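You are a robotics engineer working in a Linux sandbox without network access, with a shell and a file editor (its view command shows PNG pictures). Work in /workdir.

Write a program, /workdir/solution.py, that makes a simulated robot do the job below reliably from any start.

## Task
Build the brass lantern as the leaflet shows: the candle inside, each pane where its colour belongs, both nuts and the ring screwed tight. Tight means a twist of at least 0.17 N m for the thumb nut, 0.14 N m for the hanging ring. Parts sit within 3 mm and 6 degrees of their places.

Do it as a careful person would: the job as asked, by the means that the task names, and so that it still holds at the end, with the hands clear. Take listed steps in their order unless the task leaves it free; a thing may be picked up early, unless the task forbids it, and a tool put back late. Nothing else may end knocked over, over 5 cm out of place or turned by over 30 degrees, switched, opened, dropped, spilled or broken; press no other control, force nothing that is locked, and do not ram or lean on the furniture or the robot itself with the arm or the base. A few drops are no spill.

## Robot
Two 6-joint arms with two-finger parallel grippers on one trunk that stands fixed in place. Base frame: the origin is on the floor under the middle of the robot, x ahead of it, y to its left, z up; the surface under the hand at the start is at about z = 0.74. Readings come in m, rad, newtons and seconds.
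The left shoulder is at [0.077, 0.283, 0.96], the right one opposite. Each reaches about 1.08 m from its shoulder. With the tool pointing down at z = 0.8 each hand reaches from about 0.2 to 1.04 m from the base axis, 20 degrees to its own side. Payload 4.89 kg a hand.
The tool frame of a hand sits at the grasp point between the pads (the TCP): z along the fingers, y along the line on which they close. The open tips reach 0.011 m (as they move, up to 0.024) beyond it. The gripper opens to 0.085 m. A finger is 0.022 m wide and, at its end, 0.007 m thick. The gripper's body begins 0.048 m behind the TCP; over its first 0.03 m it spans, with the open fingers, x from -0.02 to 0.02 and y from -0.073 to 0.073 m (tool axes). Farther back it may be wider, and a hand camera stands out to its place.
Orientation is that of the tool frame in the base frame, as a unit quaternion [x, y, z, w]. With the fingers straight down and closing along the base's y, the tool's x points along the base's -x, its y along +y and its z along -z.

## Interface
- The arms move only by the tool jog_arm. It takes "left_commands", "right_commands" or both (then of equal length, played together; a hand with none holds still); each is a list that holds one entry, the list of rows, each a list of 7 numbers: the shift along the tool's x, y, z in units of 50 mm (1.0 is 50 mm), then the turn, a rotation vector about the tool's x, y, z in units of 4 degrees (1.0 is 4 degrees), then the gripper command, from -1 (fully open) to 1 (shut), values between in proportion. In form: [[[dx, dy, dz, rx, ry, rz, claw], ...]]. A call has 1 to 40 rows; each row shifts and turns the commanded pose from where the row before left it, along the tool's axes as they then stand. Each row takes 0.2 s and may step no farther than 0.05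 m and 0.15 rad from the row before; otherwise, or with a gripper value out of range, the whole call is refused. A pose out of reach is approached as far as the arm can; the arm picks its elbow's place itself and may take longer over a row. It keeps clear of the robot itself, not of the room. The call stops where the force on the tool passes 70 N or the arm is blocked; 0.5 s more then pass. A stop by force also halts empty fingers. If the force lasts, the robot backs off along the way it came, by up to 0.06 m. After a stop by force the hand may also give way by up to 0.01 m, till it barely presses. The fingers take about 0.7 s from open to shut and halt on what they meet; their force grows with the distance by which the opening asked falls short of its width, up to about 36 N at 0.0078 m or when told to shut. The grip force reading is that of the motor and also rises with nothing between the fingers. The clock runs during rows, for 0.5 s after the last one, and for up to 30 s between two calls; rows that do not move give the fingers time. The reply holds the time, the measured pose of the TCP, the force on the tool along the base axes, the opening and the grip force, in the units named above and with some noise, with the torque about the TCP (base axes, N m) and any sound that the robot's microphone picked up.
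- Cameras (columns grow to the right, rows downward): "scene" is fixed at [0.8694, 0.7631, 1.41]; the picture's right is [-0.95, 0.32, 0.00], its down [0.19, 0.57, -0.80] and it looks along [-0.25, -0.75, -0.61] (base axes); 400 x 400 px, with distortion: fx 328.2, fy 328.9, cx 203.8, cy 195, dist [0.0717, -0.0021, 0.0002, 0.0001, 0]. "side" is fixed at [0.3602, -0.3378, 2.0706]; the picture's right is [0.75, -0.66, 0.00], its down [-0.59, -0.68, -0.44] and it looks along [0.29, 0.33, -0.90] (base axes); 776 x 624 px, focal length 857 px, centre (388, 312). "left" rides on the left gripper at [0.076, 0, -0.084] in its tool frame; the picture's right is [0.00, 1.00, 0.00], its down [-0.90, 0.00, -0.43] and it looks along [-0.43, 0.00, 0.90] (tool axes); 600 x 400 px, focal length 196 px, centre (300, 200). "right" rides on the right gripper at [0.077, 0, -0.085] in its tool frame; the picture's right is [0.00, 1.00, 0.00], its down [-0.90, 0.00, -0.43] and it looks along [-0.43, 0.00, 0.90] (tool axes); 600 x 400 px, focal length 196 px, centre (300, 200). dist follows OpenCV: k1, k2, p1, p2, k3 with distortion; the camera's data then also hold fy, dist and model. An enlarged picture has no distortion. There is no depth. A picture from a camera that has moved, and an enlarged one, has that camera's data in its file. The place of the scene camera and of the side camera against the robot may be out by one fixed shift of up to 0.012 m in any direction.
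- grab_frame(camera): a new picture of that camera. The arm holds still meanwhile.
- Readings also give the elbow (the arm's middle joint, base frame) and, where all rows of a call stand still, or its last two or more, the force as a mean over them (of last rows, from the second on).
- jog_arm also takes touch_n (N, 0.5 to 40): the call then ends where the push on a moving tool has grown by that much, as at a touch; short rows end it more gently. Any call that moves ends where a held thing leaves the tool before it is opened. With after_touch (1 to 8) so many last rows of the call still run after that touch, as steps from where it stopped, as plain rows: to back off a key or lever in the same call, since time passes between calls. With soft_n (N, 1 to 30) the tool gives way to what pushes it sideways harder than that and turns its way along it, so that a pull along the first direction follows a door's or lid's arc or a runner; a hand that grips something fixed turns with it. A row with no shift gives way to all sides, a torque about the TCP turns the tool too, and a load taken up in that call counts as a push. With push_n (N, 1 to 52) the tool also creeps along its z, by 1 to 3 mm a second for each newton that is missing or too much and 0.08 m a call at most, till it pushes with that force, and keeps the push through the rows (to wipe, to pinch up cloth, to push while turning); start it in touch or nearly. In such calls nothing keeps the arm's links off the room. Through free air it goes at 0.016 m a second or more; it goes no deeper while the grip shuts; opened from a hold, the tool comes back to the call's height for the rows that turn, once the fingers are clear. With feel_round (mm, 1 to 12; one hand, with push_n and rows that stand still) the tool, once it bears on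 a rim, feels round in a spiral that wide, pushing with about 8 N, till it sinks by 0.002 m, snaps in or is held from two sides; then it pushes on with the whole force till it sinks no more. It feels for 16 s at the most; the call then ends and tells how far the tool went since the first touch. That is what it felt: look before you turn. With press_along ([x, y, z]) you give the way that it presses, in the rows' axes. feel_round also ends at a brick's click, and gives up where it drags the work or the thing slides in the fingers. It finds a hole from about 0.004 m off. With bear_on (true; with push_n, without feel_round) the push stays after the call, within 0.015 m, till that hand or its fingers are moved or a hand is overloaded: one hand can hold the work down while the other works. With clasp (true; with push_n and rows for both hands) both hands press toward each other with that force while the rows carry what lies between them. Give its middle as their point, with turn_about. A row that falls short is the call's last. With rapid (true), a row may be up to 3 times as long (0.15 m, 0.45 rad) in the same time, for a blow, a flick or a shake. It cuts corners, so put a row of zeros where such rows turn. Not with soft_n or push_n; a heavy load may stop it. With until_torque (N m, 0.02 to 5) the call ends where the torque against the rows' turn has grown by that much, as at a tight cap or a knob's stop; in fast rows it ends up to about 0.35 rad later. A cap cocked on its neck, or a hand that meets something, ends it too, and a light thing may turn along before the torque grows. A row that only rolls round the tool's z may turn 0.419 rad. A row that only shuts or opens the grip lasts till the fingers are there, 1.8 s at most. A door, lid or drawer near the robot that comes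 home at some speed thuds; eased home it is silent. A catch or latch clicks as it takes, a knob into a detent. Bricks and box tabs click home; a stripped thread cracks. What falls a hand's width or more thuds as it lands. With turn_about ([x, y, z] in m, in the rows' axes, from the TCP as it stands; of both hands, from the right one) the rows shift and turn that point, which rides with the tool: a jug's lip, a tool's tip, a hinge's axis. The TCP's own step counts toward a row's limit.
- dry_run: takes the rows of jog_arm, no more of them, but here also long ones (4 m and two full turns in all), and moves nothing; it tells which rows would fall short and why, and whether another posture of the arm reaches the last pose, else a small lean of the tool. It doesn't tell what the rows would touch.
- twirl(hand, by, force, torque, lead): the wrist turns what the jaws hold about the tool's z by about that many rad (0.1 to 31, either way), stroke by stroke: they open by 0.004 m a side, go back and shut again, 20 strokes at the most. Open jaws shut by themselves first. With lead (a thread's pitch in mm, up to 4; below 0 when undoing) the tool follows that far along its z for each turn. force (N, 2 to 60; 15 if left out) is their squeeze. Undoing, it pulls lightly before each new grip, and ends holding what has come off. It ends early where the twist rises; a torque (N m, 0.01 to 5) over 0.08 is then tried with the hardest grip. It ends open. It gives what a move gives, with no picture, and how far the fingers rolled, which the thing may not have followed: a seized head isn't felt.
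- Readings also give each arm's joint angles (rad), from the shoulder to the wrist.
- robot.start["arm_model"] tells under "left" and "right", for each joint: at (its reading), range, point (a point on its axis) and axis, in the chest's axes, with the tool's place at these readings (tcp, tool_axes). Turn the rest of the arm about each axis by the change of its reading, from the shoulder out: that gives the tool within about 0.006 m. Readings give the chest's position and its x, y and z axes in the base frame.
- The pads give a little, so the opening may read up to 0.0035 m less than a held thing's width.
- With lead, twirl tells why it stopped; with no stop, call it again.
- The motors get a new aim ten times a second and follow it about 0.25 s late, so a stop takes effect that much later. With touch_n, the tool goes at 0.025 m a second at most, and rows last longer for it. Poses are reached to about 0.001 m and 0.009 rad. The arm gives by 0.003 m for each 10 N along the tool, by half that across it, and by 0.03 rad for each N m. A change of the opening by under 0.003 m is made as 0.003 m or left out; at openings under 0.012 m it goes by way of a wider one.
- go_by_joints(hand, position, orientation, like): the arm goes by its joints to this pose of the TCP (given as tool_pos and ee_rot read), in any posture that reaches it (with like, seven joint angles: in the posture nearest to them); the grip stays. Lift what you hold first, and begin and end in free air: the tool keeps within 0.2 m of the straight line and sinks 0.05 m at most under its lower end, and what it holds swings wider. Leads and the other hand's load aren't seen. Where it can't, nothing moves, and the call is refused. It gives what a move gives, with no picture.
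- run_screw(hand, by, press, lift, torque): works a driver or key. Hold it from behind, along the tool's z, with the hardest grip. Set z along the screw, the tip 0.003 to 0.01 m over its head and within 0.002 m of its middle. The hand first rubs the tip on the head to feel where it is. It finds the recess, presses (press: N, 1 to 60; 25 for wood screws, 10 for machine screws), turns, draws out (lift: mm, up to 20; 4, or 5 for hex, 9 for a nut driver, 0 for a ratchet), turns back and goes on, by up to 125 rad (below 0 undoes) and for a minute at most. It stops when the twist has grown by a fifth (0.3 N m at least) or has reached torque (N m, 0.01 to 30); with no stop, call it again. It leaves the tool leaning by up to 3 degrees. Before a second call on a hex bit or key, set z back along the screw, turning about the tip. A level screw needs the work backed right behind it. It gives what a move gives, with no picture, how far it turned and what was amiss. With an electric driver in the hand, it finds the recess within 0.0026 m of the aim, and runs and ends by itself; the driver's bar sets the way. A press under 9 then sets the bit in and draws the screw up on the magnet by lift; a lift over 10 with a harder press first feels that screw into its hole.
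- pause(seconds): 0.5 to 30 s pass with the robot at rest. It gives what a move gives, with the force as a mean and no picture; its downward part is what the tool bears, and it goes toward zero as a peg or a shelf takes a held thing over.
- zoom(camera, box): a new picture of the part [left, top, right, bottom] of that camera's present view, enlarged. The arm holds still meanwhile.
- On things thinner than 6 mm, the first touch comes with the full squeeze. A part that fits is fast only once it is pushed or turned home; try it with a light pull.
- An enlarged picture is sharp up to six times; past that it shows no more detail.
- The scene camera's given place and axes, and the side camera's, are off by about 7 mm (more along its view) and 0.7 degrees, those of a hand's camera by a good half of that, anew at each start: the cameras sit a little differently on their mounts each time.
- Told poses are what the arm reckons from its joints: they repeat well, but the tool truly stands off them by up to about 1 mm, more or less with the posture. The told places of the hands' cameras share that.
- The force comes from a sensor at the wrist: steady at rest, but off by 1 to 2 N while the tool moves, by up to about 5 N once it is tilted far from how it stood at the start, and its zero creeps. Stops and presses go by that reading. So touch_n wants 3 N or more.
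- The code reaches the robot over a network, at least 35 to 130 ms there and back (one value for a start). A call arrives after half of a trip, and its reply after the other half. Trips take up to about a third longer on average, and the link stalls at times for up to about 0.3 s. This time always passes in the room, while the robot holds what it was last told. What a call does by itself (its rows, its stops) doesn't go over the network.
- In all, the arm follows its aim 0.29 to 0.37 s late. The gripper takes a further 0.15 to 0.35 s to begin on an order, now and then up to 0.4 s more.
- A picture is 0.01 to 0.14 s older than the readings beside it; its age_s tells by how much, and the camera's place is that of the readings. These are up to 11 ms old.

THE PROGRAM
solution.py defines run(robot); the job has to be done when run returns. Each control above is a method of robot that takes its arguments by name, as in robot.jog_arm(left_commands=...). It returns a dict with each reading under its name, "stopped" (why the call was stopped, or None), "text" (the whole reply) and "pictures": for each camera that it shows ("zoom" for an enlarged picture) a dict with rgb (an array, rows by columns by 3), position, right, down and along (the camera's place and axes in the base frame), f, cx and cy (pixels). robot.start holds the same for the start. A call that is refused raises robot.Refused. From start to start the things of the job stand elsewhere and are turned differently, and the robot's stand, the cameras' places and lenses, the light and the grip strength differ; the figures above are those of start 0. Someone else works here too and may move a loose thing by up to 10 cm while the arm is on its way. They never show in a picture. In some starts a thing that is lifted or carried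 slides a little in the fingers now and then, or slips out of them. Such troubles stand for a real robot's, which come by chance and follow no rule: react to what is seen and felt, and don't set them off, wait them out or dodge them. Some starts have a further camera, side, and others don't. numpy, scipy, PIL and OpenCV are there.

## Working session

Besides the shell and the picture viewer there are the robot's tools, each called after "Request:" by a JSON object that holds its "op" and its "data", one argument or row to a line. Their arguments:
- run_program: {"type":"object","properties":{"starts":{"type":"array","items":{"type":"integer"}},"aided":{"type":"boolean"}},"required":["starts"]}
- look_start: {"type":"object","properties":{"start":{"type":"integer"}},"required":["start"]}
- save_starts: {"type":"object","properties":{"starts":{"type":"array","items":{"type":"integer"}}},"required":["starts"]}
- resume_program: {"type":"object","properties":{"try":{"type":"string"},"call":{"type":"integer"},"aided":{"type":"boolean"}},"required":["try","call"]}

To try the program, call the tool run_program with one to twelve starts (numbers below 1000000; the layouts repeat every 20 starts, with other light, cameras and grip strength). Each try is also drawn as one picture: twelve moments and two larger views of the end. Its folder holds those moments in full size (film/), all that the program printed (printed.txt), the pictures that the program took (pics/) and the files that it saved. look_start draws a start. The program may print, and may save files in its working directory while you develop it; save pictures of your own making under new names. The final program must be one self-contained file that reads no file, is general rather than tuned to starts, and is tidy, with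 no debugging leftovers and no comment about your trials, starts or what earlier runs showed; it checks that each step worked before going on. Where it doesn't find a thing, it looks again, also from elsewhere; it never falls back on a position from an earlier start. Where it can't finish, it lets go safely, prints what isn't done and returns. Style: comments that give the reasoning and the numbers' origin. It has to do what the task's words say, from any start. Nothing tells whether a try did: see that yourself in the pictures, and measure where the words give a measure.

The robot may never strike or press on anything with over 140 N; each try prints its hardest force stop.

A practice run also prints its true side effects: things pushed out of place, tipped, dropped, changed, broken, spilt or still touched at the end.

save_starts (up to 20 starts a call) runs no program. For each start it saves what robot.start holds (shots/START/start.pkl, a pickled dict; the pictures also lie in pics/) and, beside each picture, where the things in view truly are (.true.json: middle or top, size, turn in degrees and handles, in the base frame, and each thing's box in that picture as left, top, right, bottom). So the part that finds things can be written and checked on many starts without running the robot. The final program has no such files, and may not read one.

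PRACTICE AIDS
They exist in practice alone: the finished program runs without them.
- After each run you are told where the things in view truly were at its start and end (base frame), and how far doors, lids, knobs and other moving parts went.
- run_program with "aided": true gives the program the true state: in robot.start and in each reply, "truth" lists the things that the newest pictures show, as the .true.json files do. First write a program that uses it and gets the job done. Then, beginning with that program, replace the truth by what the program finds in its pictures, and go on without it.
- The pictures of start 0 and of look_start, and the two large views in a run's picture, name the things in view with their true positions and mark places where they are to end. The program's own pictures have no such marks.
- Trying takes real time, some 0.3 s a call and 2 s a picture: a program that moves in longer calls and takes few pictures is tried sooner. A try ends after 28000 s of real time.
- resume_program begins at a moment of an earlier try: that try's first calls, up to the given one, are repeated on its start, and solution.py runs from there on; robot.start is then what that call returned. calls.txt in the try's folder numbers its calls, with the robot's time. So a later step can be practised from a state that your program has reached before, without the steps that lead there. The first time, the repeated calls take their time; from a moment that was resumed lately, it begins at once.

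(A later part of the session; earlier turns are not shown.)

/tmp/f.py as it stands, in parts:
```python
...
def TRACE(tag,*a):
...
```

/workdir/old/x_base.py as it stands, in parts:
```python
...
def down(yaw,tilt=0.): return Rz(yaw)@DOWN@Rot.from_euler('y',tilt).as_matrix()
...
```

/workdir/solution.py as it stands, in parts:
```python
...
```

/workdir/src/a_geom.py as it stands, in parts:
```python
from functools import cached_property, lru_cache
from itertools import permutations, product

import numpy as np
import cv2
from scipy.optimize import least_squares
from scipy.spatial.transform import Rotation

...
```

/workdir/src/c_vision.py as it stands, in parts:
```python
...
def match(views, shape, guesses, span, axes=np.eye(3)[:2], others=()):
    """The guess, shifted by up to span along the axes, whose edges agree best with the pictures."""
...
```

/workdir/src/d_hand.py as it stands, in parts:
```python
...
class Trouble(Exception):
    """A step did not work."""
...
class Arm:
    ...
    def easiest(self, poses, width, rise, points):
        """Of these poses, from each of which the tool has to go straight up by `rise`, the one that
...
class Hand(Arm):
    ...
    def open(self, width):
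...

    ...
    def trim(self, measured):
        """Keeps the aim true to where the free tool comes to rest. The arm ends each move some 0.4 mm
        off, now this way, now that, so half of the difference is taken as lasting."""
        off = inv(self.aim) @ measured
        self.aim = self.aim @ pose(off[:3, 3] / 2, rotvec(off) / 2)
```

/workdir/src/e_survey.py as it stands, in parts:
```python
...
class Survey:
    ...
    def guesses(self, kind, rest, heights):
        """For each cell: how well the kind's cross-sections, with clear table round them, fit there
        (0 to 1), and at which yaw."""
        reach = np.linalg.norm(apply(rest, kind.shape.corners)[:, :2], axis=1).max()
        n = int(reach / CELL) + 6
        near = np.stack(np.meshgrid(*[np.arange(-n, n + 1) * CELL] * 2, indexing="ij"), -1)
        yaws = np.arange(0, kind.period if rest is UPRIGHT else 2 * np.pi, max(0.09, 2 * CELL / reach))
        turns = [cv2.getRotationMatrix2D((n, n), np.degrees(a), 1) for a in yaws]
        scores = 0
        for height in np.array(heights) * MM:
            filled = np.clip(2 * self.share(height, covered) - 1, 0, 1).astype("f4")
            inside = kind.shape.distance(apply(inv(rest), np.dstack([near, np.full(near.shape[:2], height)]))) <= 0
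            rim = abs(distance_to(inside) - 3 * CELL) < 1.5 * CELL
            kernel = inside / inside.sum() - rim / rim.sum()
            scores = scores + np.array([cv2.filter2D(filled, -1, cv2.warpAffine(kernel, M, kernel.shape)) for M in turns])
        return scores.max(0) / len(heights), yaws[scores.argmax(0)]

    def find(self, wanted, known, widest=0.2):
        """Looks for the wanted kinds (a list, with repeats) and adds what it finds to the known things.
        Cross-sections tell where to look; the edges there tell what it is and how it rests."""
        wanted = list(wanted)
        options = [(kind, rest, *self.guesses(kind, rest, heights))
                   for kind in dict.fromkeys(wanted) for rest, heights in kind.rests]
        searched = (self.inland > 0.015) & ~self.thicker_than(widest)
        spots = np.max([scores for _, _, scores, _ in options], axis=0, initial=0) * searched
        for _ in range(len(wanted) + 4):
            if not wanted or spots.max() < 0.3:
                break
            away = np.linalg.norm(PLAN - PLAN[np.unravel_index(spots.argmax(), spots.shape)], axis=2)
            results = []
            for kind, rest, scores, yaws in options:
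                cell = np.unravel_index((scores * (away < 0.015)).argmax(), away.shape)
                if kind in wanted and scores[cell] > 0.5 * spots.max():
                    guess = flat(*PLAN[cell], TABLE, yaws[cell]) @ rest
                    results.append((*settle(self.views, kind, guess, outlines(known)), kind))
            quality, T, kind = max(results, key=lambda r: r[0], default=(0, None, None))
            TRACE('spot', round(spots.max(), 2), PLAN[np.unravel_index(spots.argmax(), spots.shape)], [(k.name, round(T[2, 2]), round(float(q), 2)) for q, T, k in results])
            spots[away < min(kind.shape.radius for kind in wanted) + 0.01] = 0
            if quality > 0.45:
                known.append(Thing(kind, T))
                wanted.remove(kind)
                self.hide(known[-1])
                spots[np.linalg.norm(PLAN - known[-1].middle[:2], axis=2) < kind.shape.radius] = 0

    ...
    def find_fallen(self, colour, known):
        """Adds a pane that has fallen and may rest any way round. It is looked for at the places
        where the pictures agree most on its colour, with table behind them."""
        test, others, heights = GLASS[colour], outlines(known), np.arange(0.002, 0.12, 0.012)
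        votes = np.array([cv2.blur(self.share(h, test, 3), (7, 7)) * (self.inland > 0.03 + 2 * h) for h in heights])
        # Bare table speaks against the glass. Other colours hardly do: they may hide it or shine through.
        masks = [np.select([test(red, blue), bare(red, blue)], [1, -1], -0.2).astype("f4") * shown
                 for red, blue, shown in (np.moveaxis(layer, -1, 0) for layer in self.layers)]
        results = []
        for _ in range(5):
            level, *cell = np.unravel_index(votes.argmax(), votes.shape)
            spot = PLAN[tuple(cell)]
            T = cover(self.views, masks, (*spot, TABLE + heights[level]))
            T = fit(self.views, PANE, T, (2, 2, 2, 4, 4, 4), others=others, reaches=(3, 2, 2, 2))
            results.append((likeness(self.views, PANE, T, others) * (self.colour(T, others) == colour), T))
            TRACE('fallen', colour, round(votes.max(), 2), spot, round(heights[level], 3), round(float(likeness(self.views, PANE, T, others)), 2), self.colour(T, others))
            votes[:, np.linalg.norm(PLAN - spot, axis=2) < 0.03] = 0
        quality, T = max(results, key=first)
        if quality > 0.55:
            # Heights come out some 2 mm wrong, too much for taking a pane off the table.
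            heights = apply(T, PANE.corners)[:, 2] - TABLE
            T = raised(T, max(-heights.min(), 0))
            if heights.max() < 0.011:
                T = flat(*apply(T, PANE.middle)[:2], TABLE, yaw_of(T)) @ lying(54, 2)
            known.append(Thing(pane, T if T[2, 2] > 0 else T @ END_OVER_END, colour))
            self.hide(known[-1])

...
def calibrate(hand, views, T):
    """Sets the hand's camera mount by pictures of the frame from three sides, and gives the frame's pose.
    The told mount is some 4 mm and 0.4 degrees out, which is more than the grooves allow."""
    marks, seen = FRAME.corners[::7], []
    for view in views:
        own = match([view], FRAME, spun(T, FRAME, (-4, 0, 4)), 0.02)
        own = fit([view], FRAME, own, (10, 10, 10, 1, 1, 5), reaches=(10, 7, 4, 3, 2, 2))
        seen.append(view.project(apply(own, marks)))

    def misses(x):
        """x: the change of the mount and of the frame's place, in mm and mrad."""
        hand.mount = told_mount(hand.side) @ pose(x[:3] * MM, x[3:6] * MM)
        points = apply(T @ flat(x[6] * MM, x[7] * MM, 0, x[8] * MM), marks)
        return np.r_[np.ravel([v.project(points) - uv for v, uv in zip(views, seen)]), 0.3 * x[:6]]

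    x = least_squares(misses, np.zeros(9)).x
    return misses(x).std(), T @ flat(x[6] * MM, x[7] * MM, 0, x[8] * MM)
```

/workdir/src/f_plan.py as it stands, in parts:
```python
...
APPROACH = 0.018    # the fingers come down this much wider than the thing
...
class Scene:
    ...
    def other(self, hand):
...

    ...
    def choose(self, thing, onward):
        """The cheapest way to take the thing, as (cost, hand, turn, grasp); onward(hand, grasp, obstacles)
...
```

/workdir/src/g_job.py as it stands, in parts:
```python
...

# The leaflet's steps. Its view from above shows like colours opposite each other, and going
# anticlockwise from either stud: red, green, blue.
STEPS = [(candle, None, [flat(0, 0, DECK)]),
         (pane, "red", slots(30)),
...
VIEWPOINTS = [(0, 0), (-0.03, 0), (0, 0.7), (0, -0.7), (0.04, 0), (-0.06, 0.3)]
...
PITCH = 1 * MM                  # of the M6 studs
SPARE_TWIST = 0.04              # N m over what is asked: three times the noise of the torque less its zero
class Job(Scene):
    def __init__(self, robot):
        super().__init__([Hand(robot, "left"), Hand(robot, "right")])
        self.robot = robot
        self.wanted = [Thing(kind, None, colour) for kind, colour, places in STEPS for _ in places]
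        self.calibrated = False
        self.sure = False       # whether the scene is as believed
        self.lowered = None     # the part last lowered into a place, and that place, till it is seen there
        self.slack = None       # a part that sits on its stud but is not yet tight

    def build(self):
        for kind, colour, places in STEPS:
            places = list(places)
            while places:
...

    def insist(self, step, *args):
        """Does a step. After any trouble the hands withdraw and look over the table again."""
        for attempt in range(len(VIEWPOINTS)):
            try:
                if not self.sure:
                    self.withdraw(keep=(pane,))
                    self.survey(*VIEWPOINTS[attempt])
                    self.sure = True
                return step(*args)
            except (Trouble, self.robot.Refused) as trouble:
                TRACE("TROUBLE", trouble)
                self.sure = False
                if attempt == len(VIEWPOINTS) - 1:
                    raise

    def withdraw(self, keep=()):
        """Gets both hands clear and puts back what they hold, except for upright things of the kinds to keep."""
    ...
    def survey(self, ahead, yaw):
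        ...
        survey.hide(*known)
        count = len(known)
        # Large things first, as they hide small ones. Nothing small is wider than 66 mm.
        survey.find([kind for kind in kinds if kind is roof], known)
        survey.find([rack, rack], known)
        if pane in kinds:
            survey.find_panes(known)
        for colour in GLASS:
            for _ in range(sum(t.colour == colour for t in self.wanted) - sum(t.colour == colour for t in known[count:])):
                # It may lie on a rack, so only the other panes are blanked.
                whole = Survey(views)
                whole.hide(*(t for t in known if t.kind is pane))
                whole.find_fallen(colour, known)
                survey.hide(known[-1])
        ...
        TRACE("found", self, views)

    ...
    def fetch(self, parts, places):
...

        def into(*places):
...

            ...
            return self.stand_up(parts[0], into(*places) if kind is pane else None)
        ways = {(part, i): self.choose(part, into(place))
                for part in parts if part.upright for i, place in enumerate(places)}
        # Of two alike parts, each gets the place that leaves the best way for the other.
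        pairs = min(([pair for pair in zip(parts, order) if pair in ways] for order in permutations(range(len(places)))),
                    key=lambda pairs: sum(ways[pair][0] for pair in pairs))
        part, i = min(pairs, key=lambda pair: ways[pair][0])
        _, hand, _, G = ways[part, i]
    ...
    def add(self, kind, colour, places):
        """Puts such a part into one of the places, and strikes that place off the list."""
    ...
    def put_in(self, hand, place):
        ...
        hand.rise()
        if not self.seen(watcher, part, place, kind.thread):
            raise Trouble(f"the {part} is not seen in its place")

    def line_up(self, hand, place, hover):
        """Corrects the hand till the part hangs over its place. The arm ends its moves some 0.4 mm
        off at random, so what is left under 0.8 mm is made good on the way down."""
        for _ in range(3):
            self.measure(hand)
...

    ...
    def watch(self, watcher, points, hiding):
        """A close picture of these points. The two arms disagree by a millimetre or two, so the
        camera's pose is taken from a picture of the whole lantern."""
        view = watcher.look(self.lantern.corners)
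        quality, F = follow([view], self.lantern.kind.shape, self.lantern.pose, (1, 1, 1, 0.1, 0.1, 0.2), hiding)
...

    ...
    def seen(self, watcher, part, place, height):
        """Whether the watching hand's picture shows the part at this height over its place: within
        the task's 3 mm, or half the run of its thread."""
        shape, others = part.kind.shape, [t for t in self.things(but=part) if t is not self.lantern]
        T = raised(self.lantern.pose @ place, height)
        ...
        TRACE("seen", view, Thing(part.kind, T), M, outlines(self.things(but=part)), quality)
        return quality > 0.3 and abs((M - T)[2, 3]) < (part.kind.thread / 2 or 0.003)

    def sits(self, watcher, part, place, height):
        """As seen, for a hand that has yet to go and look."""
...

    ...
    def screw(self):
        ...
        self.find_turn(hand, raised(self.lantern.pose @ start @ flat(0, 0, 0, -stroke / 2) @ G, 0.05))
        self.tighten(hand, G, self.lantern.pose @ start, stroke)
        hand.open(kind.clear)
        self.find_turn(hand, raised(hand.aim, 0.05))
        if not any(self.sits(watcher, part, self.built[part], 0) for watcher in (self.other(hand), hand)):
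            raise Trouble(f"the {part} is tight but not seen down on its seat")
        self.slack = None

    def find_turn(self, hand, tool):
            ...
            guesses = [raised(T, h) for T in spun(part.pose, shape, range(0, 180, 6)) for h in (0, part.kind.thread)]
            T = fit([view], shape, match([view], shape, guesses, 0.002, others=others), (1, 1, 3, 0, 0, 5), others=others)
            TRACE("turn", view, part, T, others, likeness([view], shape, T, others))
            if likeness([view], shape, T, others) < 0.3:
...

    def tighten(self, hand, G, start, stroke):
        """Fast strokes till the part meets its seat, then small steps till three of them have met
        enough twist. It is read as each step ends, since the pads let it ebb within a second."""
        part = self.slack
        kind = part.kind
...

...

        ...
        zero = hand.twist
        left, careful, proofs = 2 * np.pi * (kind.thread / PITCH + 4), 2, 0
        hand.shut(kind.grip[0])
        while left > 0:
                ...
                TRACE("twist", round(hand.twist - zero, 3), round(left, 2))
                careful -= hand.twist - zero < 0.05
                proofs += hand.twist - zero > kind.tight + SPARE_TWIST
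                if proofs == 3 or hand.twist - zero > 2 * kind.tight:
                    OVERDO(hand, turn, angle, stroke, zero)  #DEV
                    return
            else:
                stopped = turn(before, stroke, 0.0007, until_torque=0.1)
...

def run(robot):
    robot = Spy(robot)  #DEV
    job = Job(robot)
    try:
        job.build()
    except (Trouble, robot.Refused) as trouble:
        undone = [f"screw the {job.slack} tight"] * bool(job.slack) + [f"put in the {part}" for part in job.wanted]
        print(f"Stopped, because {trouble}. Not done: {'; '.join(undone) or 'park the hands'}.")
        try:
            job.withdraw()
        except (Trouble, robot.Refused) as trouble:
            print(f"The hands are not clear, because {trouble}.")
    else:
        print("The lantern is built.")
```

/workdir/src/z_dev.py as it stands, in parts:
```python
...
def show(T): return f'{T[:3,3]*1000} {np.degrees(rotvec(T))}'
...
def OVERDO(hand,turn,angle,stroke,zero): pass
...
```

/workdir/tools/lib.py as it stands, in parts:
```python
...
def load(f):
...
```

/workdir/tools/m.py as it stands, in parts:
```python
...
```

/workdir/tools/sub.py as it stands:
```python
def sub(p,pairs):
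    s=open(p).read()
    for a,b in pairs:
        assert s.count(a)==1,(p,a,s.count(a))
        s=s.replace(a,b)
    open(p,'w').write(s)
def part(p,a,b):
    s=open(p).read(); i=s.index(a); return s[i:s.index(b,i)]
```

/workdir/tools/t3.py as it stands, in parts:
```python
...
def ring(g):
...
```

```bash
cd /workdir; cat src/f_plan.py
```

```text
# ---------------------------------------------------------------- choosing hands and grasps

LEANS = np.radians([0, 8, -8, 15, -15, 22, -22])
ROW = np.radians(15)
ANY_TURN = [flat(0, 0, 0, i * ROW) for i in range(24)]
APPROACH = 0.018    # the fingers come down this much wider than the thing
RELEASE = 0.012     # and let it go by this much, which the posts and the candle leave room for
HOVER = 0.005       # a part is lined up this far above where it first meets the lantern


def grasp(tool, lowest, width):
    """The tool, slid along its fingers till the lowest corner of their tips (22 by 7.5 mm each)
    is at the given height."""
    corners = [(x, y * (w / 2 + 0.0075), fingertip(w))
               for x in (-0.011, 0.011) for y in (-1, 1) for w in (width, width + APPROACH)]
    return backed(tool, (apply(tool, corners)[:, 2].min() - lowest) / tool[2, 2])


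def upright_grasp(kind, yaw=0.0, lean=0.0, tips=None):
    """In the part's own frame. A leaning finger crosses the part's axis 10 mm above its tip."""
    tips = kind.grip[1] if tips is None else tips
    return grasp(hanging((0, 0, tips + 0.01), yaw, lean), tips, kind.grip[0])


def uphill(axis):
    """The steepest way up at right angles to the axis."""
    return unit(UP - axis[2] * axis)


def grasps(thing):
    """The ways to take a thing as it rests, each as its cost, the turns that leave the thing alike,
    and the tool's pose in the thing so turned."""
    kind, out = thing.kind, []
    if thing.upright:
        # The roof's knob is round, so the fingers can close on it from any side.
        yaws = np.radians(np.arange(0, 180, 30) if kind is roof else [0])
        return [(abs(lean) / 0.2, kind.turns, upright_grasp(kind, yaw, lean)) for lean in LEANS for yaw in yaws]
    # Across it, near its foot. The hand may lean along it, and roll round it unless it is a pane.
    ends, along, rolls = [UPRIGHT], [kind.side_grip[1]], LEANS[:5]
    if kind is pane:
        ends, along, rolls = [UPRIGHT, END_OVER_END], np.array([35, 54, 15]) * MM, [0]
    for end, z, side, lean, roll in product(ends, along, (1, -1), LEANS, rolls):
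        T = thing.pose @ end
        y = side * (unit(np.cross(T[:3, 2], UP)) if thing.prone else T[:3, 1])
        tool = pose(apply(T, (0, 0, z)))
        tool[:3, :3] = np.transpose([np.cross(uphill(y), y), y, -uphill(y)])
        # The tips must get 3 mm past its widest place and stay 2 mm off the table. At a pane, which
        # is only 4 mm thick, that place is the lower edge, and less has to do.
        widest, past, lowest = tool[:3, 3], 0.003, TABLE + 0.002
        if kind is pane:
            widest = widest - thing.prone * 0.024 * np.sign(T[2, 0]) * T[:3, 0]
            past, lowest = 0.001, max(TABLE + 0.0005, widest[2] - 0.01)
        tool = grasp(tool @ pose(rotvec=(0, lean, 0)) @ pose(rotvec=(roll, 0, 0)), lowest, thing.width)
        if apply(inv(tool), widest)[2] < fingertip(thing.width) - past:
            out.append(((abs(lean) + abs(roll)) / 0.2, [end], inv(T) @ tool))
    return sorted(out, key=first)


def meeting(giver, taker, thing, G):
    """For handing over a thing that was taken lying with the grasp G: the cost, the thing's pose and
    the taker's grasp. The hands lean alike, each to its own side, well above the lantern."""
    kind, tips = thing.kind, thing.kind.side_grip[2]
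    lean = np.arccos(-G[2, 2]) / 2
    tilted = pose((0.5, 0, 1.1), (-taker.sign * lean, 0, 0)) @ pose((0, 0, -tips))
    T = min((tilted @ turn for turn in ANY_TURN), key=lambda T: (T @ G)[2, 2])
    fingers = apply(G, Shape(gripper_shape(thing.width).solids + CAMERA_BOX).wire)
    options = []
    for yaw in (0, np.pi):
        K = upright_grasp(kind, yaw, tips=tips)
        gap = min(Shape(gripper_shape(w).solids + CAMERA_BOX).distance(apply(inv(K), fingers)).min()
                  for w in (kind.grip[0], kind.grip[0] + APPROACH))
        options.append((giver.strain(T @ G) + taker.strain(T @ K) + squeeze(gap), T, K))
    return min(options, key=first)


class Scene:
    """Where everything is believed to be, and the choices that follow from it."""

    def __init__(self, hands):
        self.hands = hands
        self.lantern = None                 # the frame; once the roof is on, the two as one
        self.built = {}                     # the other parts in it, each with its pose in the frame
        self.loose = []                     # racks and parts on the table
        self.clutter = np.zeros((0, 3))
        self.inland = None

    def other(self, hand):
        return self.hands[hand is self.hands[0]]

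    def fitted(self):
        """The parts in the lantern, at the poses that follow from the lantern's."""
        for part, place in self.built.items():
            part.pose = self.lantern.pose @ place
        return list(self.built)

    def things(self, but=None):
        return [t for t in [self.lantern, *self.fitted(), *self.loose] if t is not but]

    def obstacles(self, but=None):
        """Points on the edges of all things, and on the racks' tops, on which a finger would find room."""
        points = [apply(t.pose, t.kind.shape.wire) for t in self.things(but)]
        top = grid(1, 0.1, [(0.11, 0, 0), (0, 0.03, 0)]) + 0.026 * UP
        return np.vstack([self.clutter, *points, *(apply(t.pose, top) for t in self.loose if t.kind is rack)])

    def choose(self, thing, onward):
        """The cheapest way to take the thing, as (cost, hand, turn, grasp); onward(hand, grasp, obstacles)
        is the cost of what is then to be done with it. A pane leaves its rack after 18 mm."""
        best, points = (NO_WAY, None, None, None), self.obstacles(but=thing)
        for (cost, turns, G), hand in product(grasps(thing), self.hands):
            if cost < best[0]:
                taking, i = hand.easiest([thing.pose @ turn @ G for turn in turns], thing.width + APPROACH, 0.025, points)
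                if cost + taking < best[0]:
                    best = min(best, (cost + taking + onward(hand, G, points), hand, turns[i], G), key=first)
        return best

    def placing(self, hand, kind, G, place, points):
        """The cost of putting a part, held with the grasp G, into this place of the lantern, and
        the place in that one of its alike turns which suits the hand best. A thread takes any turn."""
        places = [place @ turn for turn in (ANY_TURN if kind.thread else kind.turns)]
        cost, i = hand.easiest([self.lantern.pose @ p @ G for p in places], kind.grip[0] + RELEASE,
                               kind.entry + HOVER + 0.01, points)
        return cost, places[i]

    def free_spot(self, thing):
        """A place on the table that both hands reach, with room round it for the gripper."""
        radius = np.linalg.norm(thing.kind.shape.corners[:, :2], axis=1).max()
        cells = (np.abs(PLAN - (0.6, 0)) < (0.18, 0.19)).all(-1) & (self.inland > radius + 0.03)
        spots, points = PLAN[::5, ::5][cells[::5, ::5]], self.obstacles(but=thing)[:, :2]
        room = np.array([np.linalg.norm(points - spot, axis=1).min() for spot in spots])
        best = (np.minimum(room, 0.12) - 0.1 * np.linalg.norm(spots - (0.58, 0), axis=1)).argmax()
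        if room[best] < radius + 0.015:
            raise Trouble(f"there is no room to set the {thing} down")
        return flat(*spots[best], TABLE)

    def setting(self, hand, kind, G, spot, points):
        """As placing, for standing it on a spot on the table."""
        poses = [spot @ turn for turn in ANY_TURN]
        cost, i = hand.easiest([T @ G for T in poses], kind.grip[0] + APPROACH, 0.025, points)
        return cost, poses[i]

    def watch_post(self, hand, thing, worker):
        """The pose from which the idle hand's camera sees most of the thing, across the sight of
        the working hand, whose tool is at `worker`. From 0.36 m away the two grippers stay apart."""
        shape, points = thing.kind.shape, self.obstacles()
        target = np.r_[thing.middle[:2], max(thing.middle[2], TABLE + 0.1)]
        hiding = outlines(self.things()) + [(gripper_shape(thing.width), worker)]
        options = []
        for bearing in np.radians(np.arange(60, 136, 15)):
            T = hanging((0, 0, 0), hand.sign * (bearing - np.pi), np.radians(-40))
            sight = T[:3, :3] @ [-np.sin(0.26), 0, np.cos(0.26)]    # past the fingers
            eye = target - 0.36 * sight
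            T = hand.drawn_in(shifted(T, eye - (T @ hand.mount)[:3, 3]))
            if hand.strain(T) < NO_WAY and hand.clearance(T, FULL_OPEN, points) > 0.03:
                edge, share, outer = shape.samples(apply(inv(thing.pose), eye), 0.002)
                seen = np.sum(outer & ~behind(eye, apply(thing.pose, shape.point(edge, share)), hiding))
                across = abs(np.cross(unit(sight * [1, 1, 0]), unit(worker[:3, 0] * [1, 1, 0]))[2])
                options.append((-seen * (0.5 + across) / (4 + hand.strain(T)), T))
        if not options:
            raise Trouble(f"the {hand.side} hand finds no place to watch from")
        return min(options, key=first)[1]

    def turning(self, part):
        """The best way to screw a part down in clockwise strokes: the hand, its grasp, the pose that
        this grasp would fit at the start of a stroke, and the stroke's angle."""
        kind, points, options = part.kind, self.obstacles(but=part), []
        starts = [part.pose @ inv(turn) for turn in ANY_TURN]
        for hand, lean in product(self.hands, LEANS[:5]):
            G = upright_grasp(kind, 0, lean, kind.grip[1] + kind.thread)
            good = [hand.strain(T @ G) < NO_WAY and hand.clearance(T @ G, kind.clear, points) > 0.002 for T in starts]
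            rows = [(good[i:] + good[:i] + [False]).index(False) - 1 for i in range(len(good))]
            i, stroke = int(np.argmax(rows)), max(rows) * ROW
            # A stroke must get past the turn after which the fingers fit the part again.
            if stroke > max(kind.period, 1.0):
                middle = starts[i] @ flat(0, 0, 0, -stroke / 2) @ G
                options.append((abs(lean) / 0.2 + hand.strain(middle) - stroke, hand, G, starts[i], stroke))
        if not options:
            raise Trouble(f"no hand can turn the {part}")
        return min(options, key=first)[1:]
```

```bash
cd /workdir; for f in $(grep -l "slipped" runs/*/log.txt); do echo "== $f"; grep -B4 "slipped" $f | cut -c1-230; done 2>/dev/null | head -120
```

```text
== runs/012_start21/log.txt
LOCATE 009_locate_roof roof q 0.96  moved [-1.24 -0.45  0.  ] [-0.    0.   -0.37]
    [40] jog_arm r 15 {'touch_n': 4} t=93.5 p=[ 631.2 -197.5  821.4] F=[-0.1  0.   0.4] T=[-0.01 -0.06  0.  ] w=42.0 q7=-0.349
    [41] jog_arm r 1  t=95.7 p=[ 631.2 -197.5  821.5] F=[-0.1  0.3  0.4] T=[-0.07 -0.03 -0.01] w=23.7 q7=-0.349
    [42] jog_arm r 4  t=97.6 p=[ 631.7 -197.5  846.1] F=[-0.2 -0.1  0.5] T=[ 0.   -0.05 -0.01] w=0.0 q7=-0.349 STOP stopped in row 4 (right hand): the held thing left the tool; the commanded pose is now the measured one
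TROUBLE the roof slipped out of the right hand
== runs/015_start112/log.txt
    [113] jog_arm l 15 {'touch_n': 4} t=233.7 p=[793.6 398.7 856.1] F=[0.1 0.6 0.6] T=[-0.08  0.04  0.02] w=22.4 q7=1.272
    [114] jog_arm l 1  t=235.2 p=[793.6 398.7 856.1] F=[0.1 0.8 0.6] T=[-0.12  0.03  0.02] w=4.1 q7=1.264
    [115] jog_arm l 4  t=236.7 p=[793.1 398.6 881. ] F=[-0.2  0.6 -0.8] T=[-0.08 -0.02  0.  ] w=4.1 q7=1.264
    [116] jog_arm l 8  t=238.3 p=[ 793.   398.7 1034. ] F=[-0.3  0.2 -0.2] T=[-0.03 -0.03  0.01] w=0.0 q7=1.264 STOP stopped in row 6 (left hand): the held thing left the tool; the commanded pose is now the measured one
TROUBLE the green pane slipped out of the left hand
== runs/018_start120/log.txt
    [389] jog_arm l 15 {'touch_n': 4} t=848.4 p=[917.2  54.5 767. ] F=[-0.8  0.3  0.4] T=[-0.02 -0.12  0.01] w=43.6 q7=-0.168
    [390] jog_arm l 1  t=850.0 p=[917.2  54.4 767.1] F=[-0.6 -0.2  0.5] T=[ 0.   -0.11  0.03] w=25.9 q7=-0.168
    [391] jog_arm l 4  t=851.5 p=[917.2  54.7 791.8] F=[-1.3 -0.5 -1.5] T=[ 0.08 -0.19  0.03] w=25.9 q7=-0.168
    [392] jog_arm l 10  t=853.4 p=[908.2  58.5 946.8] F=[-0.5  0.7 -0.4] T=[-0.11 -0.1   0.  ] w=0.0 q7=-0.169 STOP stopped in row 6 (left hand): the held thing left the tool; the commanded pose is now the measured one
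TROUBLE the ring slipped out of the left hand
== runs/018_start136/log.txt
    [250] jog_arm r 1  t=503.6 p=[ 713.6 -107.6  775.3] F=[0.5 0.7 0.3] T=[-0.11  0.07  0.02] w=25.0 q7=0.003
    [251] jog_arm r 4  t=505.1 p=[ 713.5 -107.8  799.4] F=[ 0.7 -0.4 -0.6] T=[ 0.07  0.1  -0.03] w=25.0 q7=0.003
    [252] jog_arm r 10  t=507.5 p=[ 713.3 -107.6 1060. ] F=[ 0.9  0.4 -0.5] T=[-0.07  0.11 -0.04] w=0.0 q7=0.003 STOP stopped in row 10 (right hand): the held thing left the tool; the commanded pose is now the measured one
       >> heard: thud
TROUBLE the nut slipped out of the right hand
```

```bash
cd /workdir; cat > /tmp/e.py <<'EOF'
exec(open('tools/sub.py').read())
g='src/g_job.py'
sub(g,[
('''        self.slack = None       # a part that sits on its stud but is not yet tight
''','''        self.slack = None       # a part that sits on its stud but is not yet tight
        self.twists = {}        # each part that is screwed down, with the twist that it took
        # A picture that gives the arithmetic nothing to work on ends in a ValueError.
        self.troubles = (Trouble, robot.Refused, ValueError)
'''),
('''        self.robot = robot
        self.wanted''','''        self.wanted'''),
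('''            except (Trouble, self.robot.Refused) as trouble:
                TRACE("TROUBLE", trouble)
                self.sure = False
                if attempt == len(VIEWPOINTS) - 1:
                    raise
''','''            except self.troubles as trouble:
                TRACE("TROUBLE", trouble)
                self.sure = False
                if attempt == len(VIEWPOINTS) - 1:
                    raise
                print(f"Looking again, because {trouble}.")
'''),
('''        if not self.seen(watcher, part, place, kind.thread):
''','''        if not (self.seen(watcher, part, place, kind.thread) or self.sits(hand, part, place, kind.thread)):
'''),
('''        the task's 3 mm, or half the run of its thread."""
''','''        the task's 3 mm, or half the run of its thread. Nothing can sink below its seat, so an outline
        that seems up to 5 mm lower has only caught the inner edge of a pane's border."""
'''),
('''        return quality > 0.3 and abs((M - T)[2, 3]) < (part.kind.thread / 2 or 0.003)
''','''        half_run = part.kind.thread / 2
        return quality > 0.3 and -(half_run or 0.005) < (M - T)[2, 3] < (half_run or 0.003)
'''),
('''        self.tighten(hand, G, self.lantern.pose @ start, stroke)
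''','''        twist = self.tighten(hand, G, self.lantern.pose @ start, stroke)
'''),
('''            raise Trouble(f"the {part} is tight but not seen down on its seat")
        self.slack = None
''','''            raise Trouble(f"the {part} is tight but not seen down on its seat")
        self.twists[part], self.slack = twist, None
'''),
('''        """Fast strokes till the part meets its seat, then small steps till three of them have met
        enough twist. It is read as each step ends, since the pads let it ebb within a second."""
''','''        """Fast strokes till the part meets its seat, then small steps, as a stop by torque makes the
        wrist spring back. Ends when three steps have met enough twist, or after twenty on the seat
        (1.4 rad), when the pads only slip and the grip can do no more. Gives the greatest twist."""
'''),
('''        left, careful, proofs = 2 * np.pi * (kind.thread / PITCH + 4), 2, 0
''','''        left, careful, twists = 2 * np.pi * (kind.thread / PITCH + 4), 2, []
'''),
('''                careful -= hand.twist - zero < 0.05
                proofs += hand.twist - zero > kind.tight + SPARE_TWIST
                if proofs == 3 or hand.twist - zero > 2 * kind.tight:
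                    OVERDO(hand, turn, angle, stroke, zero)  #DEV
                    return
''','''                if hand.twist - zero < kind.tight / 2:
                    careful -= 1
                else:
                    twists.append(hand.twist - zero)
                    enough = sum(twist > kind.tight + SPARE_TWIST for twist in twists)
                    if enough == 3 or twists[-1] > 2 * kind.tight or len(twists) == 20:
                        return max(twists)
'''),
(part(g,'def run(robot):','print("The lantern is built.")')+'print("The lantern is built.")',
'''def run(robot):
    robot = Spy(robot)  #DEV
    job = Job(robot)
    try:
        job.build()
    except job.troubles as trouble:
        print(f"Giving up, because {trouble}.")
        try:
            job.withdraw()
        except job.troubles as trouble:
            print(f"The hands are not clear, because {trouble}.")
    job.report()'''),
('''    def insist(self, step, *args):''','''    def report(self):
        for part, twist in self.twists.items():
            print(f"The {part} took {twist:.2f} N m ({part.kind.tight} is asked).")
        loose = [part for part, twist in self.twists.items() if twist < part.kind.tight]
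        undone = [f"screw the {part} tight" for part in (*loose, self.slack) if part]
        undone += [f"put in the {part}" for part in self.wanted]
        print(f"Not done: {'; '.join(undone)}." if undone else "The lantern is built.")

    def insist(self, step, *args):'''),
])
EOF
python /tmp/e.py; grep -n "self.robot" src/g_job.py; tail -15 src/g_job.py; awk 'length>120 && !/TRACE/ {print FILENAME": "FNR": "length}' src/[a-h]_*.py
```

```text
        raise Trouble(f"the {part} turns without getting tight")


def run(robot):
    robot = Spy(robot)  #DEV
    job = Job(robot)
    try:
        job.build()
    except job.troubles as trouble:
        print(f"Giving up, because {trouble}.")
        try:
            job.withdraw()
        except job.troubles as trouble:
            print(f"The hands are not clear, because {trouble}.")
    job.report()
src/e_survey.py: 95: 122
src/f_plan.py: 113: 122
src/g_job.py: 112: 122
src/g_job.py: 181: 121
src/g_job.py: 450: 122
```

```bash
cd /workdir; ls shots | tr '\n' ' '; ls v | tr '\n' ' ' | cut -c1-1500; ls pics | head -20; grep -il leaf runs/00*/solution.py | head
```

```text
0 1 10 11 12 13 14 15 16 17 18 19 2 3 4 5 6 7 8 9 a.png b.png ca.png cal.pkl cl.png m_scene.png m_side.png nu.png pa.png ri.png roof.png 
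runs/002_start18/solution.py
runs/003_start18/solution.py
```

```bash
cd /workdir; ls shots/3 shots/3/pics; python - <<'EOF'
import json,glob
for f in sorted(glob.glob('shots/3/pics/*side*.true.json')+glob.glob('shots/3/pics/*scene*.true.json')):
    t=json.load(open(f)); t=t if isinstance(t,list) else t.get('things',t)
    for x in t:
        if 'leaf' in x['name'] or 'frame' in x['name']: print(f,x)
EOF
ls runs/018_start1{20,24,27}/*survey.jpg | head -30
```

```text
shots/3:
pics
start.pkl

shots/3/pics:
000_left.json
000_left.png
000_left.true.json
000_right.json
000_right.png
000_right.true.json
000_scene.json
000_scene.png
000_scene.true.json
000_side.json
000_side.png
000_side.true.json
shots/3/pics/000_scene.true.json {'name': 'lantern frame', 'centre': [0.805, 0.003, 0.814], 'size': [0.176, 0.135, 0.148], 'yaw': -91.0, 'tilt': 0, 'foot_top_z': [0.74, 0.888], 'box': [162, 141, 227, 231]}
shots/3/pics/000_side.true.json {'name': 'lantern frame', 'centre': [0.805, 0.003, 0.814], 'size': [0.176, 0.135, 0.148], 'yaw': -91.0, 'tilt': 0, 'foot_top_z': [0.74, 0.888], 'box': [315, 217, 440, 333]}
runs/018_start120/001_survey.jpg
runs/018_start120/002_survey.jpg
runs/018_start120/003_survey.jpg
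runs/018_start120/004_survey.jpg
runs/018_start120/005_survey.jpg
runs/018_start120/006_survey.jpg
runs/018_start120/007_survey.jpg
runs/018_start120/008_survey.jpg
runs/018_start120/111_survey.jpg
runs/018_start120/112_survey.jpg
runs/018_start120/113_survey.jpg
runs/018_start120/114_survey.jpg
runs/018_start120/115_survey.jpg
runs/018_start120/116_survey.jpg
runs/018_start120/117_survey.jpg
runs/018_start120/118_survey.jpg
runs/018_start124/001_survey.jpg
runs/018_start124/002_survey.jpg
runs/018_start124/003_survey.jpg
runs/018_start124/004_survey.jpg
runs/018_start124/005_survey.jpg
runs/018_start124/006_survey.jpg
runs/018_start124/007_survey.jpg
runs/018_start124/008_survey.jpg
runs/018_start124/030_survey.jpg
runs/018_start124/031_survey.jpg
runs/018_start124/032_survey.jpg
runs/018_start124/033_survey.jpg
runs/018_start124/034_survey.jpg
runs/018_start124/035_survey.jpg
```

```bash
cd /workdir; python - <<'EOF'
import json,glob,cv2,numpy as np
tiles=[]
for s in range(20):
    best=None
    for f in glob.glob(f'shots/{s}/pics/*.true.json'):
        t=json.load(open(f)); t=t if isinstance(t,list) else t.get('things',t)
        for x in t:
            if 'leaf' in x['name']:
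                b=x['box']; a=(b[2]-b[0])*(b[3]-b[1])
                if best is None or a>best[0]: best=(a,f,b)
    print(s,best)
EOF
python tools/m.py v/a.png 3 0.55 runs/018_start120/003_survey.jpg runs/018_start124/003_survey.jpg runs/018_start127/003_survey.jpg runs/018_start129/003_survey.jpg shots/3/pics/000_side.png shots/7/pics/000_side.png
```

```text
0 None
1 None
2 None
3 None
4 None
5 None
6 (69762, 'shots/6/pics/000_side.true.json', [155, 0, 457, 231])
7 None
8 None
9 None
10 None
11 None
12 None
13 None
14 (69806, 'shots/14/pics/000_side.true.json', [247, 0, 581, 209])
15 None
16 None
17 None
18 None
19 None
```

View /workdir/v/a.png

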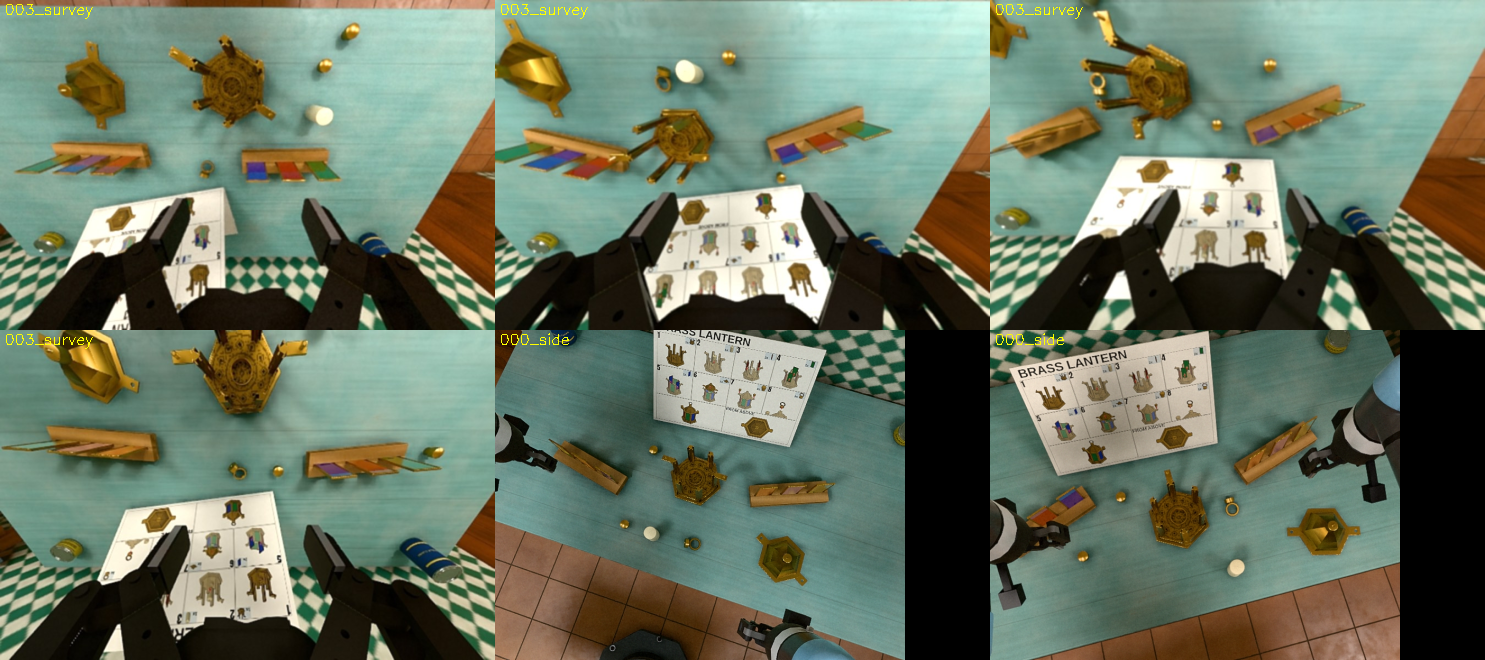

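```bash
cd /workdir; python - <<'EOF'
import json,glob,cv2,numpy as np,os
tiles=[]
for s in range(20):
    f=f'shots/{s}/pics/000_side.png'
    if not os.path.exists(f): print(s,'no side'); continue
    im=cv2.imread(f)
    m=((im.min(2)>150)&(im.max(2).astype(int)-im.min(2)<45)).astype('u1')
    m=cv2.morphologyEx(m,cv2.MORPH_CLOSE,np.ones((5,5))); m=cv2.morphologyEx(m,cv2.MORPH_OPEN,np.ones((9,9)))
    n,l,st,_=cv2.connectedComponentsWithStats(m); k=1+st[1:,4].argmax(); x,y,w,h=st[k,:4]
    c=im[y:y+h,x:x+w]; c=cv2.resize(c,(400,290),interpolation=cv2.INTER_CUBIC); cv2.putText(c,str(s),(5,280),0,0.8,(0,0,255),2); tiles.append(c)
while len(tiles)%4: tiles.append(np.zeros_like(tiles[0]))
cv2.imwrite('v/a.png',np.vstack([np.hstack(tiles[i:i+4]) for i in range(0,len(tiles),4)]))
EOF
```

```text
(no output)
```

View /workdir/v/a.png

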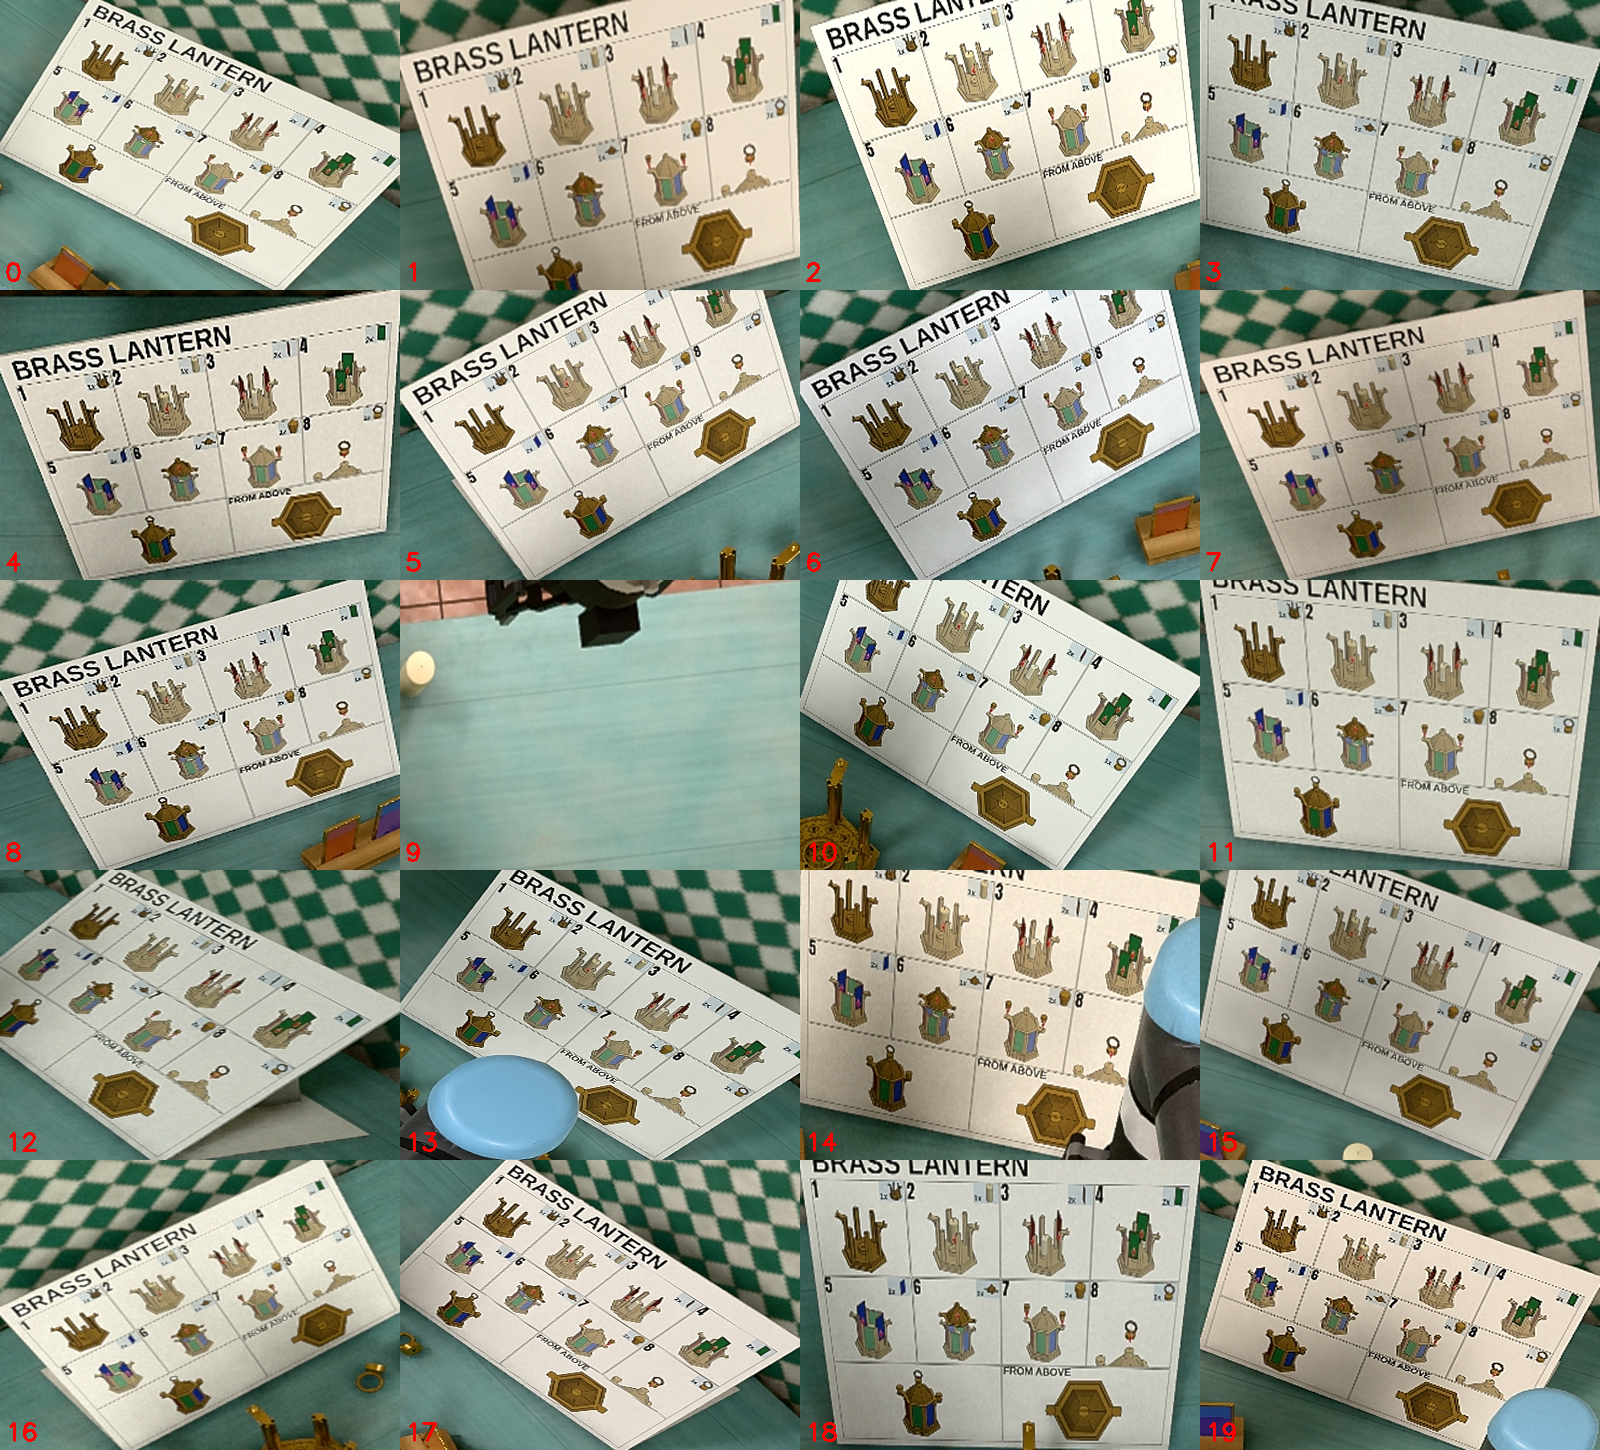

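```bash
cd /workdir; cat > /tmp/e.py <<'EOF'
exec(open('tools/sub.py').read())
sub('src/a_geom.py',[('from functools import cached_property','''"""Builds the brass lantern: candle, six panes, roof, two nuts and the hanging ring.

Everything is found with the two hand cameras, by fitting the edges of simple models of the parts
to the pictures. One hand takes a part and holds it over its place while the other watches from
the side; the part is lined up by both pictures, lowered by feel and then checked by sight. Nuts
and ring are turned till the wrist's sensor reads the twist that is asked. After any trouble, such
as a part that slipped or was moved, the hands withdraw, look over the table and try again.
"""
from functools import cached_property'''),
('''import numpy as np
import cv2
''','''import cv2
import numpy as np
''')])
sub('src/d_hand.py',[
('''        """Keeps the aim true to where the free tool comes to rest. The arm ends each move some 0.4 mm
        off, now this way, now that, so half of the difference is taken as lasting."""
''','''        """Keeps the aim true to where the free tool comes to rest. Poses are reached only to about
        1 mm, part of which is chance, so half of the difference is taken as lasting."""
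'''),
])
sub('src/e_survey.py',[
('''            scores = scores + np.array([cv2.filter2D(filled, -1, cv2.warpAffine(kernel, M, kernel.shape)) for M in turns])
''','''            kernels = [cv2.warpAffine(kernel, M, kernel.shape) for M in turns]
            scores = scores + np.array([cv2.filter2D(filled, -1, k) for k in kernels])
'''),
('''            quality, T, kind = max(results, key=lambda r: r[0], default=(0, None, None))''',
 '''            quality, T, kind = max(results, key=first, default=(0, None, None))'''),
('''            # Heights come out some 2 mm wrong, too much for taking a pane off the table.''',
 '''            # A pixel covers 2 mm here, too much for taking a pane off the table: it is laid onto it.'''),
('''        The told mount is some''','''        The told mount is some''') if False else ('The told mount is some 4 mm and 0.4 degrees out','The told mount may be 4 mm and 0.4 degrees out'),
])
sub('src/f_plan.py',[
('''                taking, i = hand.easiest([thing.pose @ turn @ G for turn in turns], thing.width + APPROACH, 0.025, points)
''','''                tools = [thing.pose @ turn @ G for turn in turns]
                taking, i = hand.easiest(tools, thing.width + APPROACH, 0.025, points)
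'''),
])
sub('src/g_job.py',[
('''# The leaflet's steps. Its view from above shows like colours opposite each other, and going
# anticlockwise from either stud: red, green, blue.
''','''# The leaflet's steps. It shows like colours opposite each other, and from the stud on the left to
# the one on the right, which is anticlockwise seen from above: red, green, blue.
'''),
('''            for _ in range(sum(t.colour == colour for t in self.wanted) - sum(t.colour == colour for t in known[count:])):
''','''            missing = sum(t.colour == colour for t in self.wanted) - sum(t.colour == colour for t in known[count:])
            for _ in range(missing):
'''),
('''        ways = {(part, i): self.choose(part, into(place))
                for part in parts if part.upright for i, place in enumerate(places)}
        # Of two alike parts, each gets the place that leaves the best way for the other.
        pairs = min(([pair for pair in zip(parts, order) if pair in ways] for order in permutations(range(len(places)))),
                    key=lambda pairs: sum(ways[pair][0] for pair in pairs))
''','''        ways = {(part, i): self.choose(part, into(place))
                for part in parts if part.upright for i, place in enumerate(places)}
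        # Of two alike parts, each gets the place that leaves the best way for the other.
        plans = [[pair for pair in zip(parts, order) if pair in ways] for order in permutations(range(len(places)))]
        pairs = min(plans, key=lambda plan: sum(ways[pair][0] for pair in plan))
'''),
('''        """Corrects the hand till the part hangs over its place. The arm ends its moves some 0.4 mm
        off at random, so what is left under 0.8 mm is made good on the way down."""
''','''        """Corrects the hand till the part hangs over its place. Poses are reached only to about
        1 mm, so what is left under 0.8 mm is made good on the way down."""
'''),
('''            T = fit([view], shape, match([view], shape, guesses, 0.002, others=others), (1, 1, 3, 0, 0, 5), others=others)
''','''            T = match([view], shape, guesses, 0.002, others=others)
            T = fit([view], shape, T, (1, 1, 3, 0, 0, 5), others=others)
'''),
('''        """A close picture of these points. The two arms disagree by a millimetre or two, so the
        camera's pose is taken from a picture of the whole lantern."""
''','''        """A close picture of these points. Each arm's told pose may be a millimetre out, so the
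        camera's pose is taken from a picture of the whole lantern."""
'''),
])
EOF
python /tmp/e.py; cat > tools/final.sh <<'EOF'
#!/bin/bash
cd /workdir; cat src/[a-h]_*.py | grep -v '#DEV$' | grep -v '^ *TRACE(' > solution.py; python3 -m py_compile solution.py && python3 -m pyflakes solution.py 2>/dev/null | head
grep -n "TRACE\|Spy\|OVERDO\|show(" solution.py; awk 'length>120 {print FNR": "length}' solution.py; wc -l solution.py
EOF
chmod +x tools/final.sh; tools/final.sh; python - <<'EOF'
import ast,re
src=open('/workdir/solution.py').read(); t=ast.parse(src)
names=set()
for n in ast.walk(t):
    if isinstance(n,(ast.FunctionDef,ast.ClassDef)): names.add(n.name)
    if isinstance(n,ast.Assign):
        for a in n.targets:
            for x in ast.walk(a):
                if isinstance(x,ast.Name): names.add(x.id)
                if isinstance(x,ast.Attribute): names.add(x.attr)
for n in sorted(names):
    if len(re.findall(r'\b'+n+r'\b',src))<2: print('unused',n)
# locals assigned but never read
for f in ast.walk(t):
    if isinstance(f,ast.FunctionDef):
        st={x.id for x in ast.walk(f) if isinstance(x,ast.Name) and isinstance(x.ctx,ast.Store)}|{a.arg for a in f.args.args}
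        ld={x.id for x in ast.walk(f) if isinstance(x,ast.Name) and isinstance(x.ctx,ast.Load)}
        if st-ld-{'_','self'}: print(f.name,st-ld-{'_','self'})
EOF
```

```text
1697 solution.py
unused __str__
```

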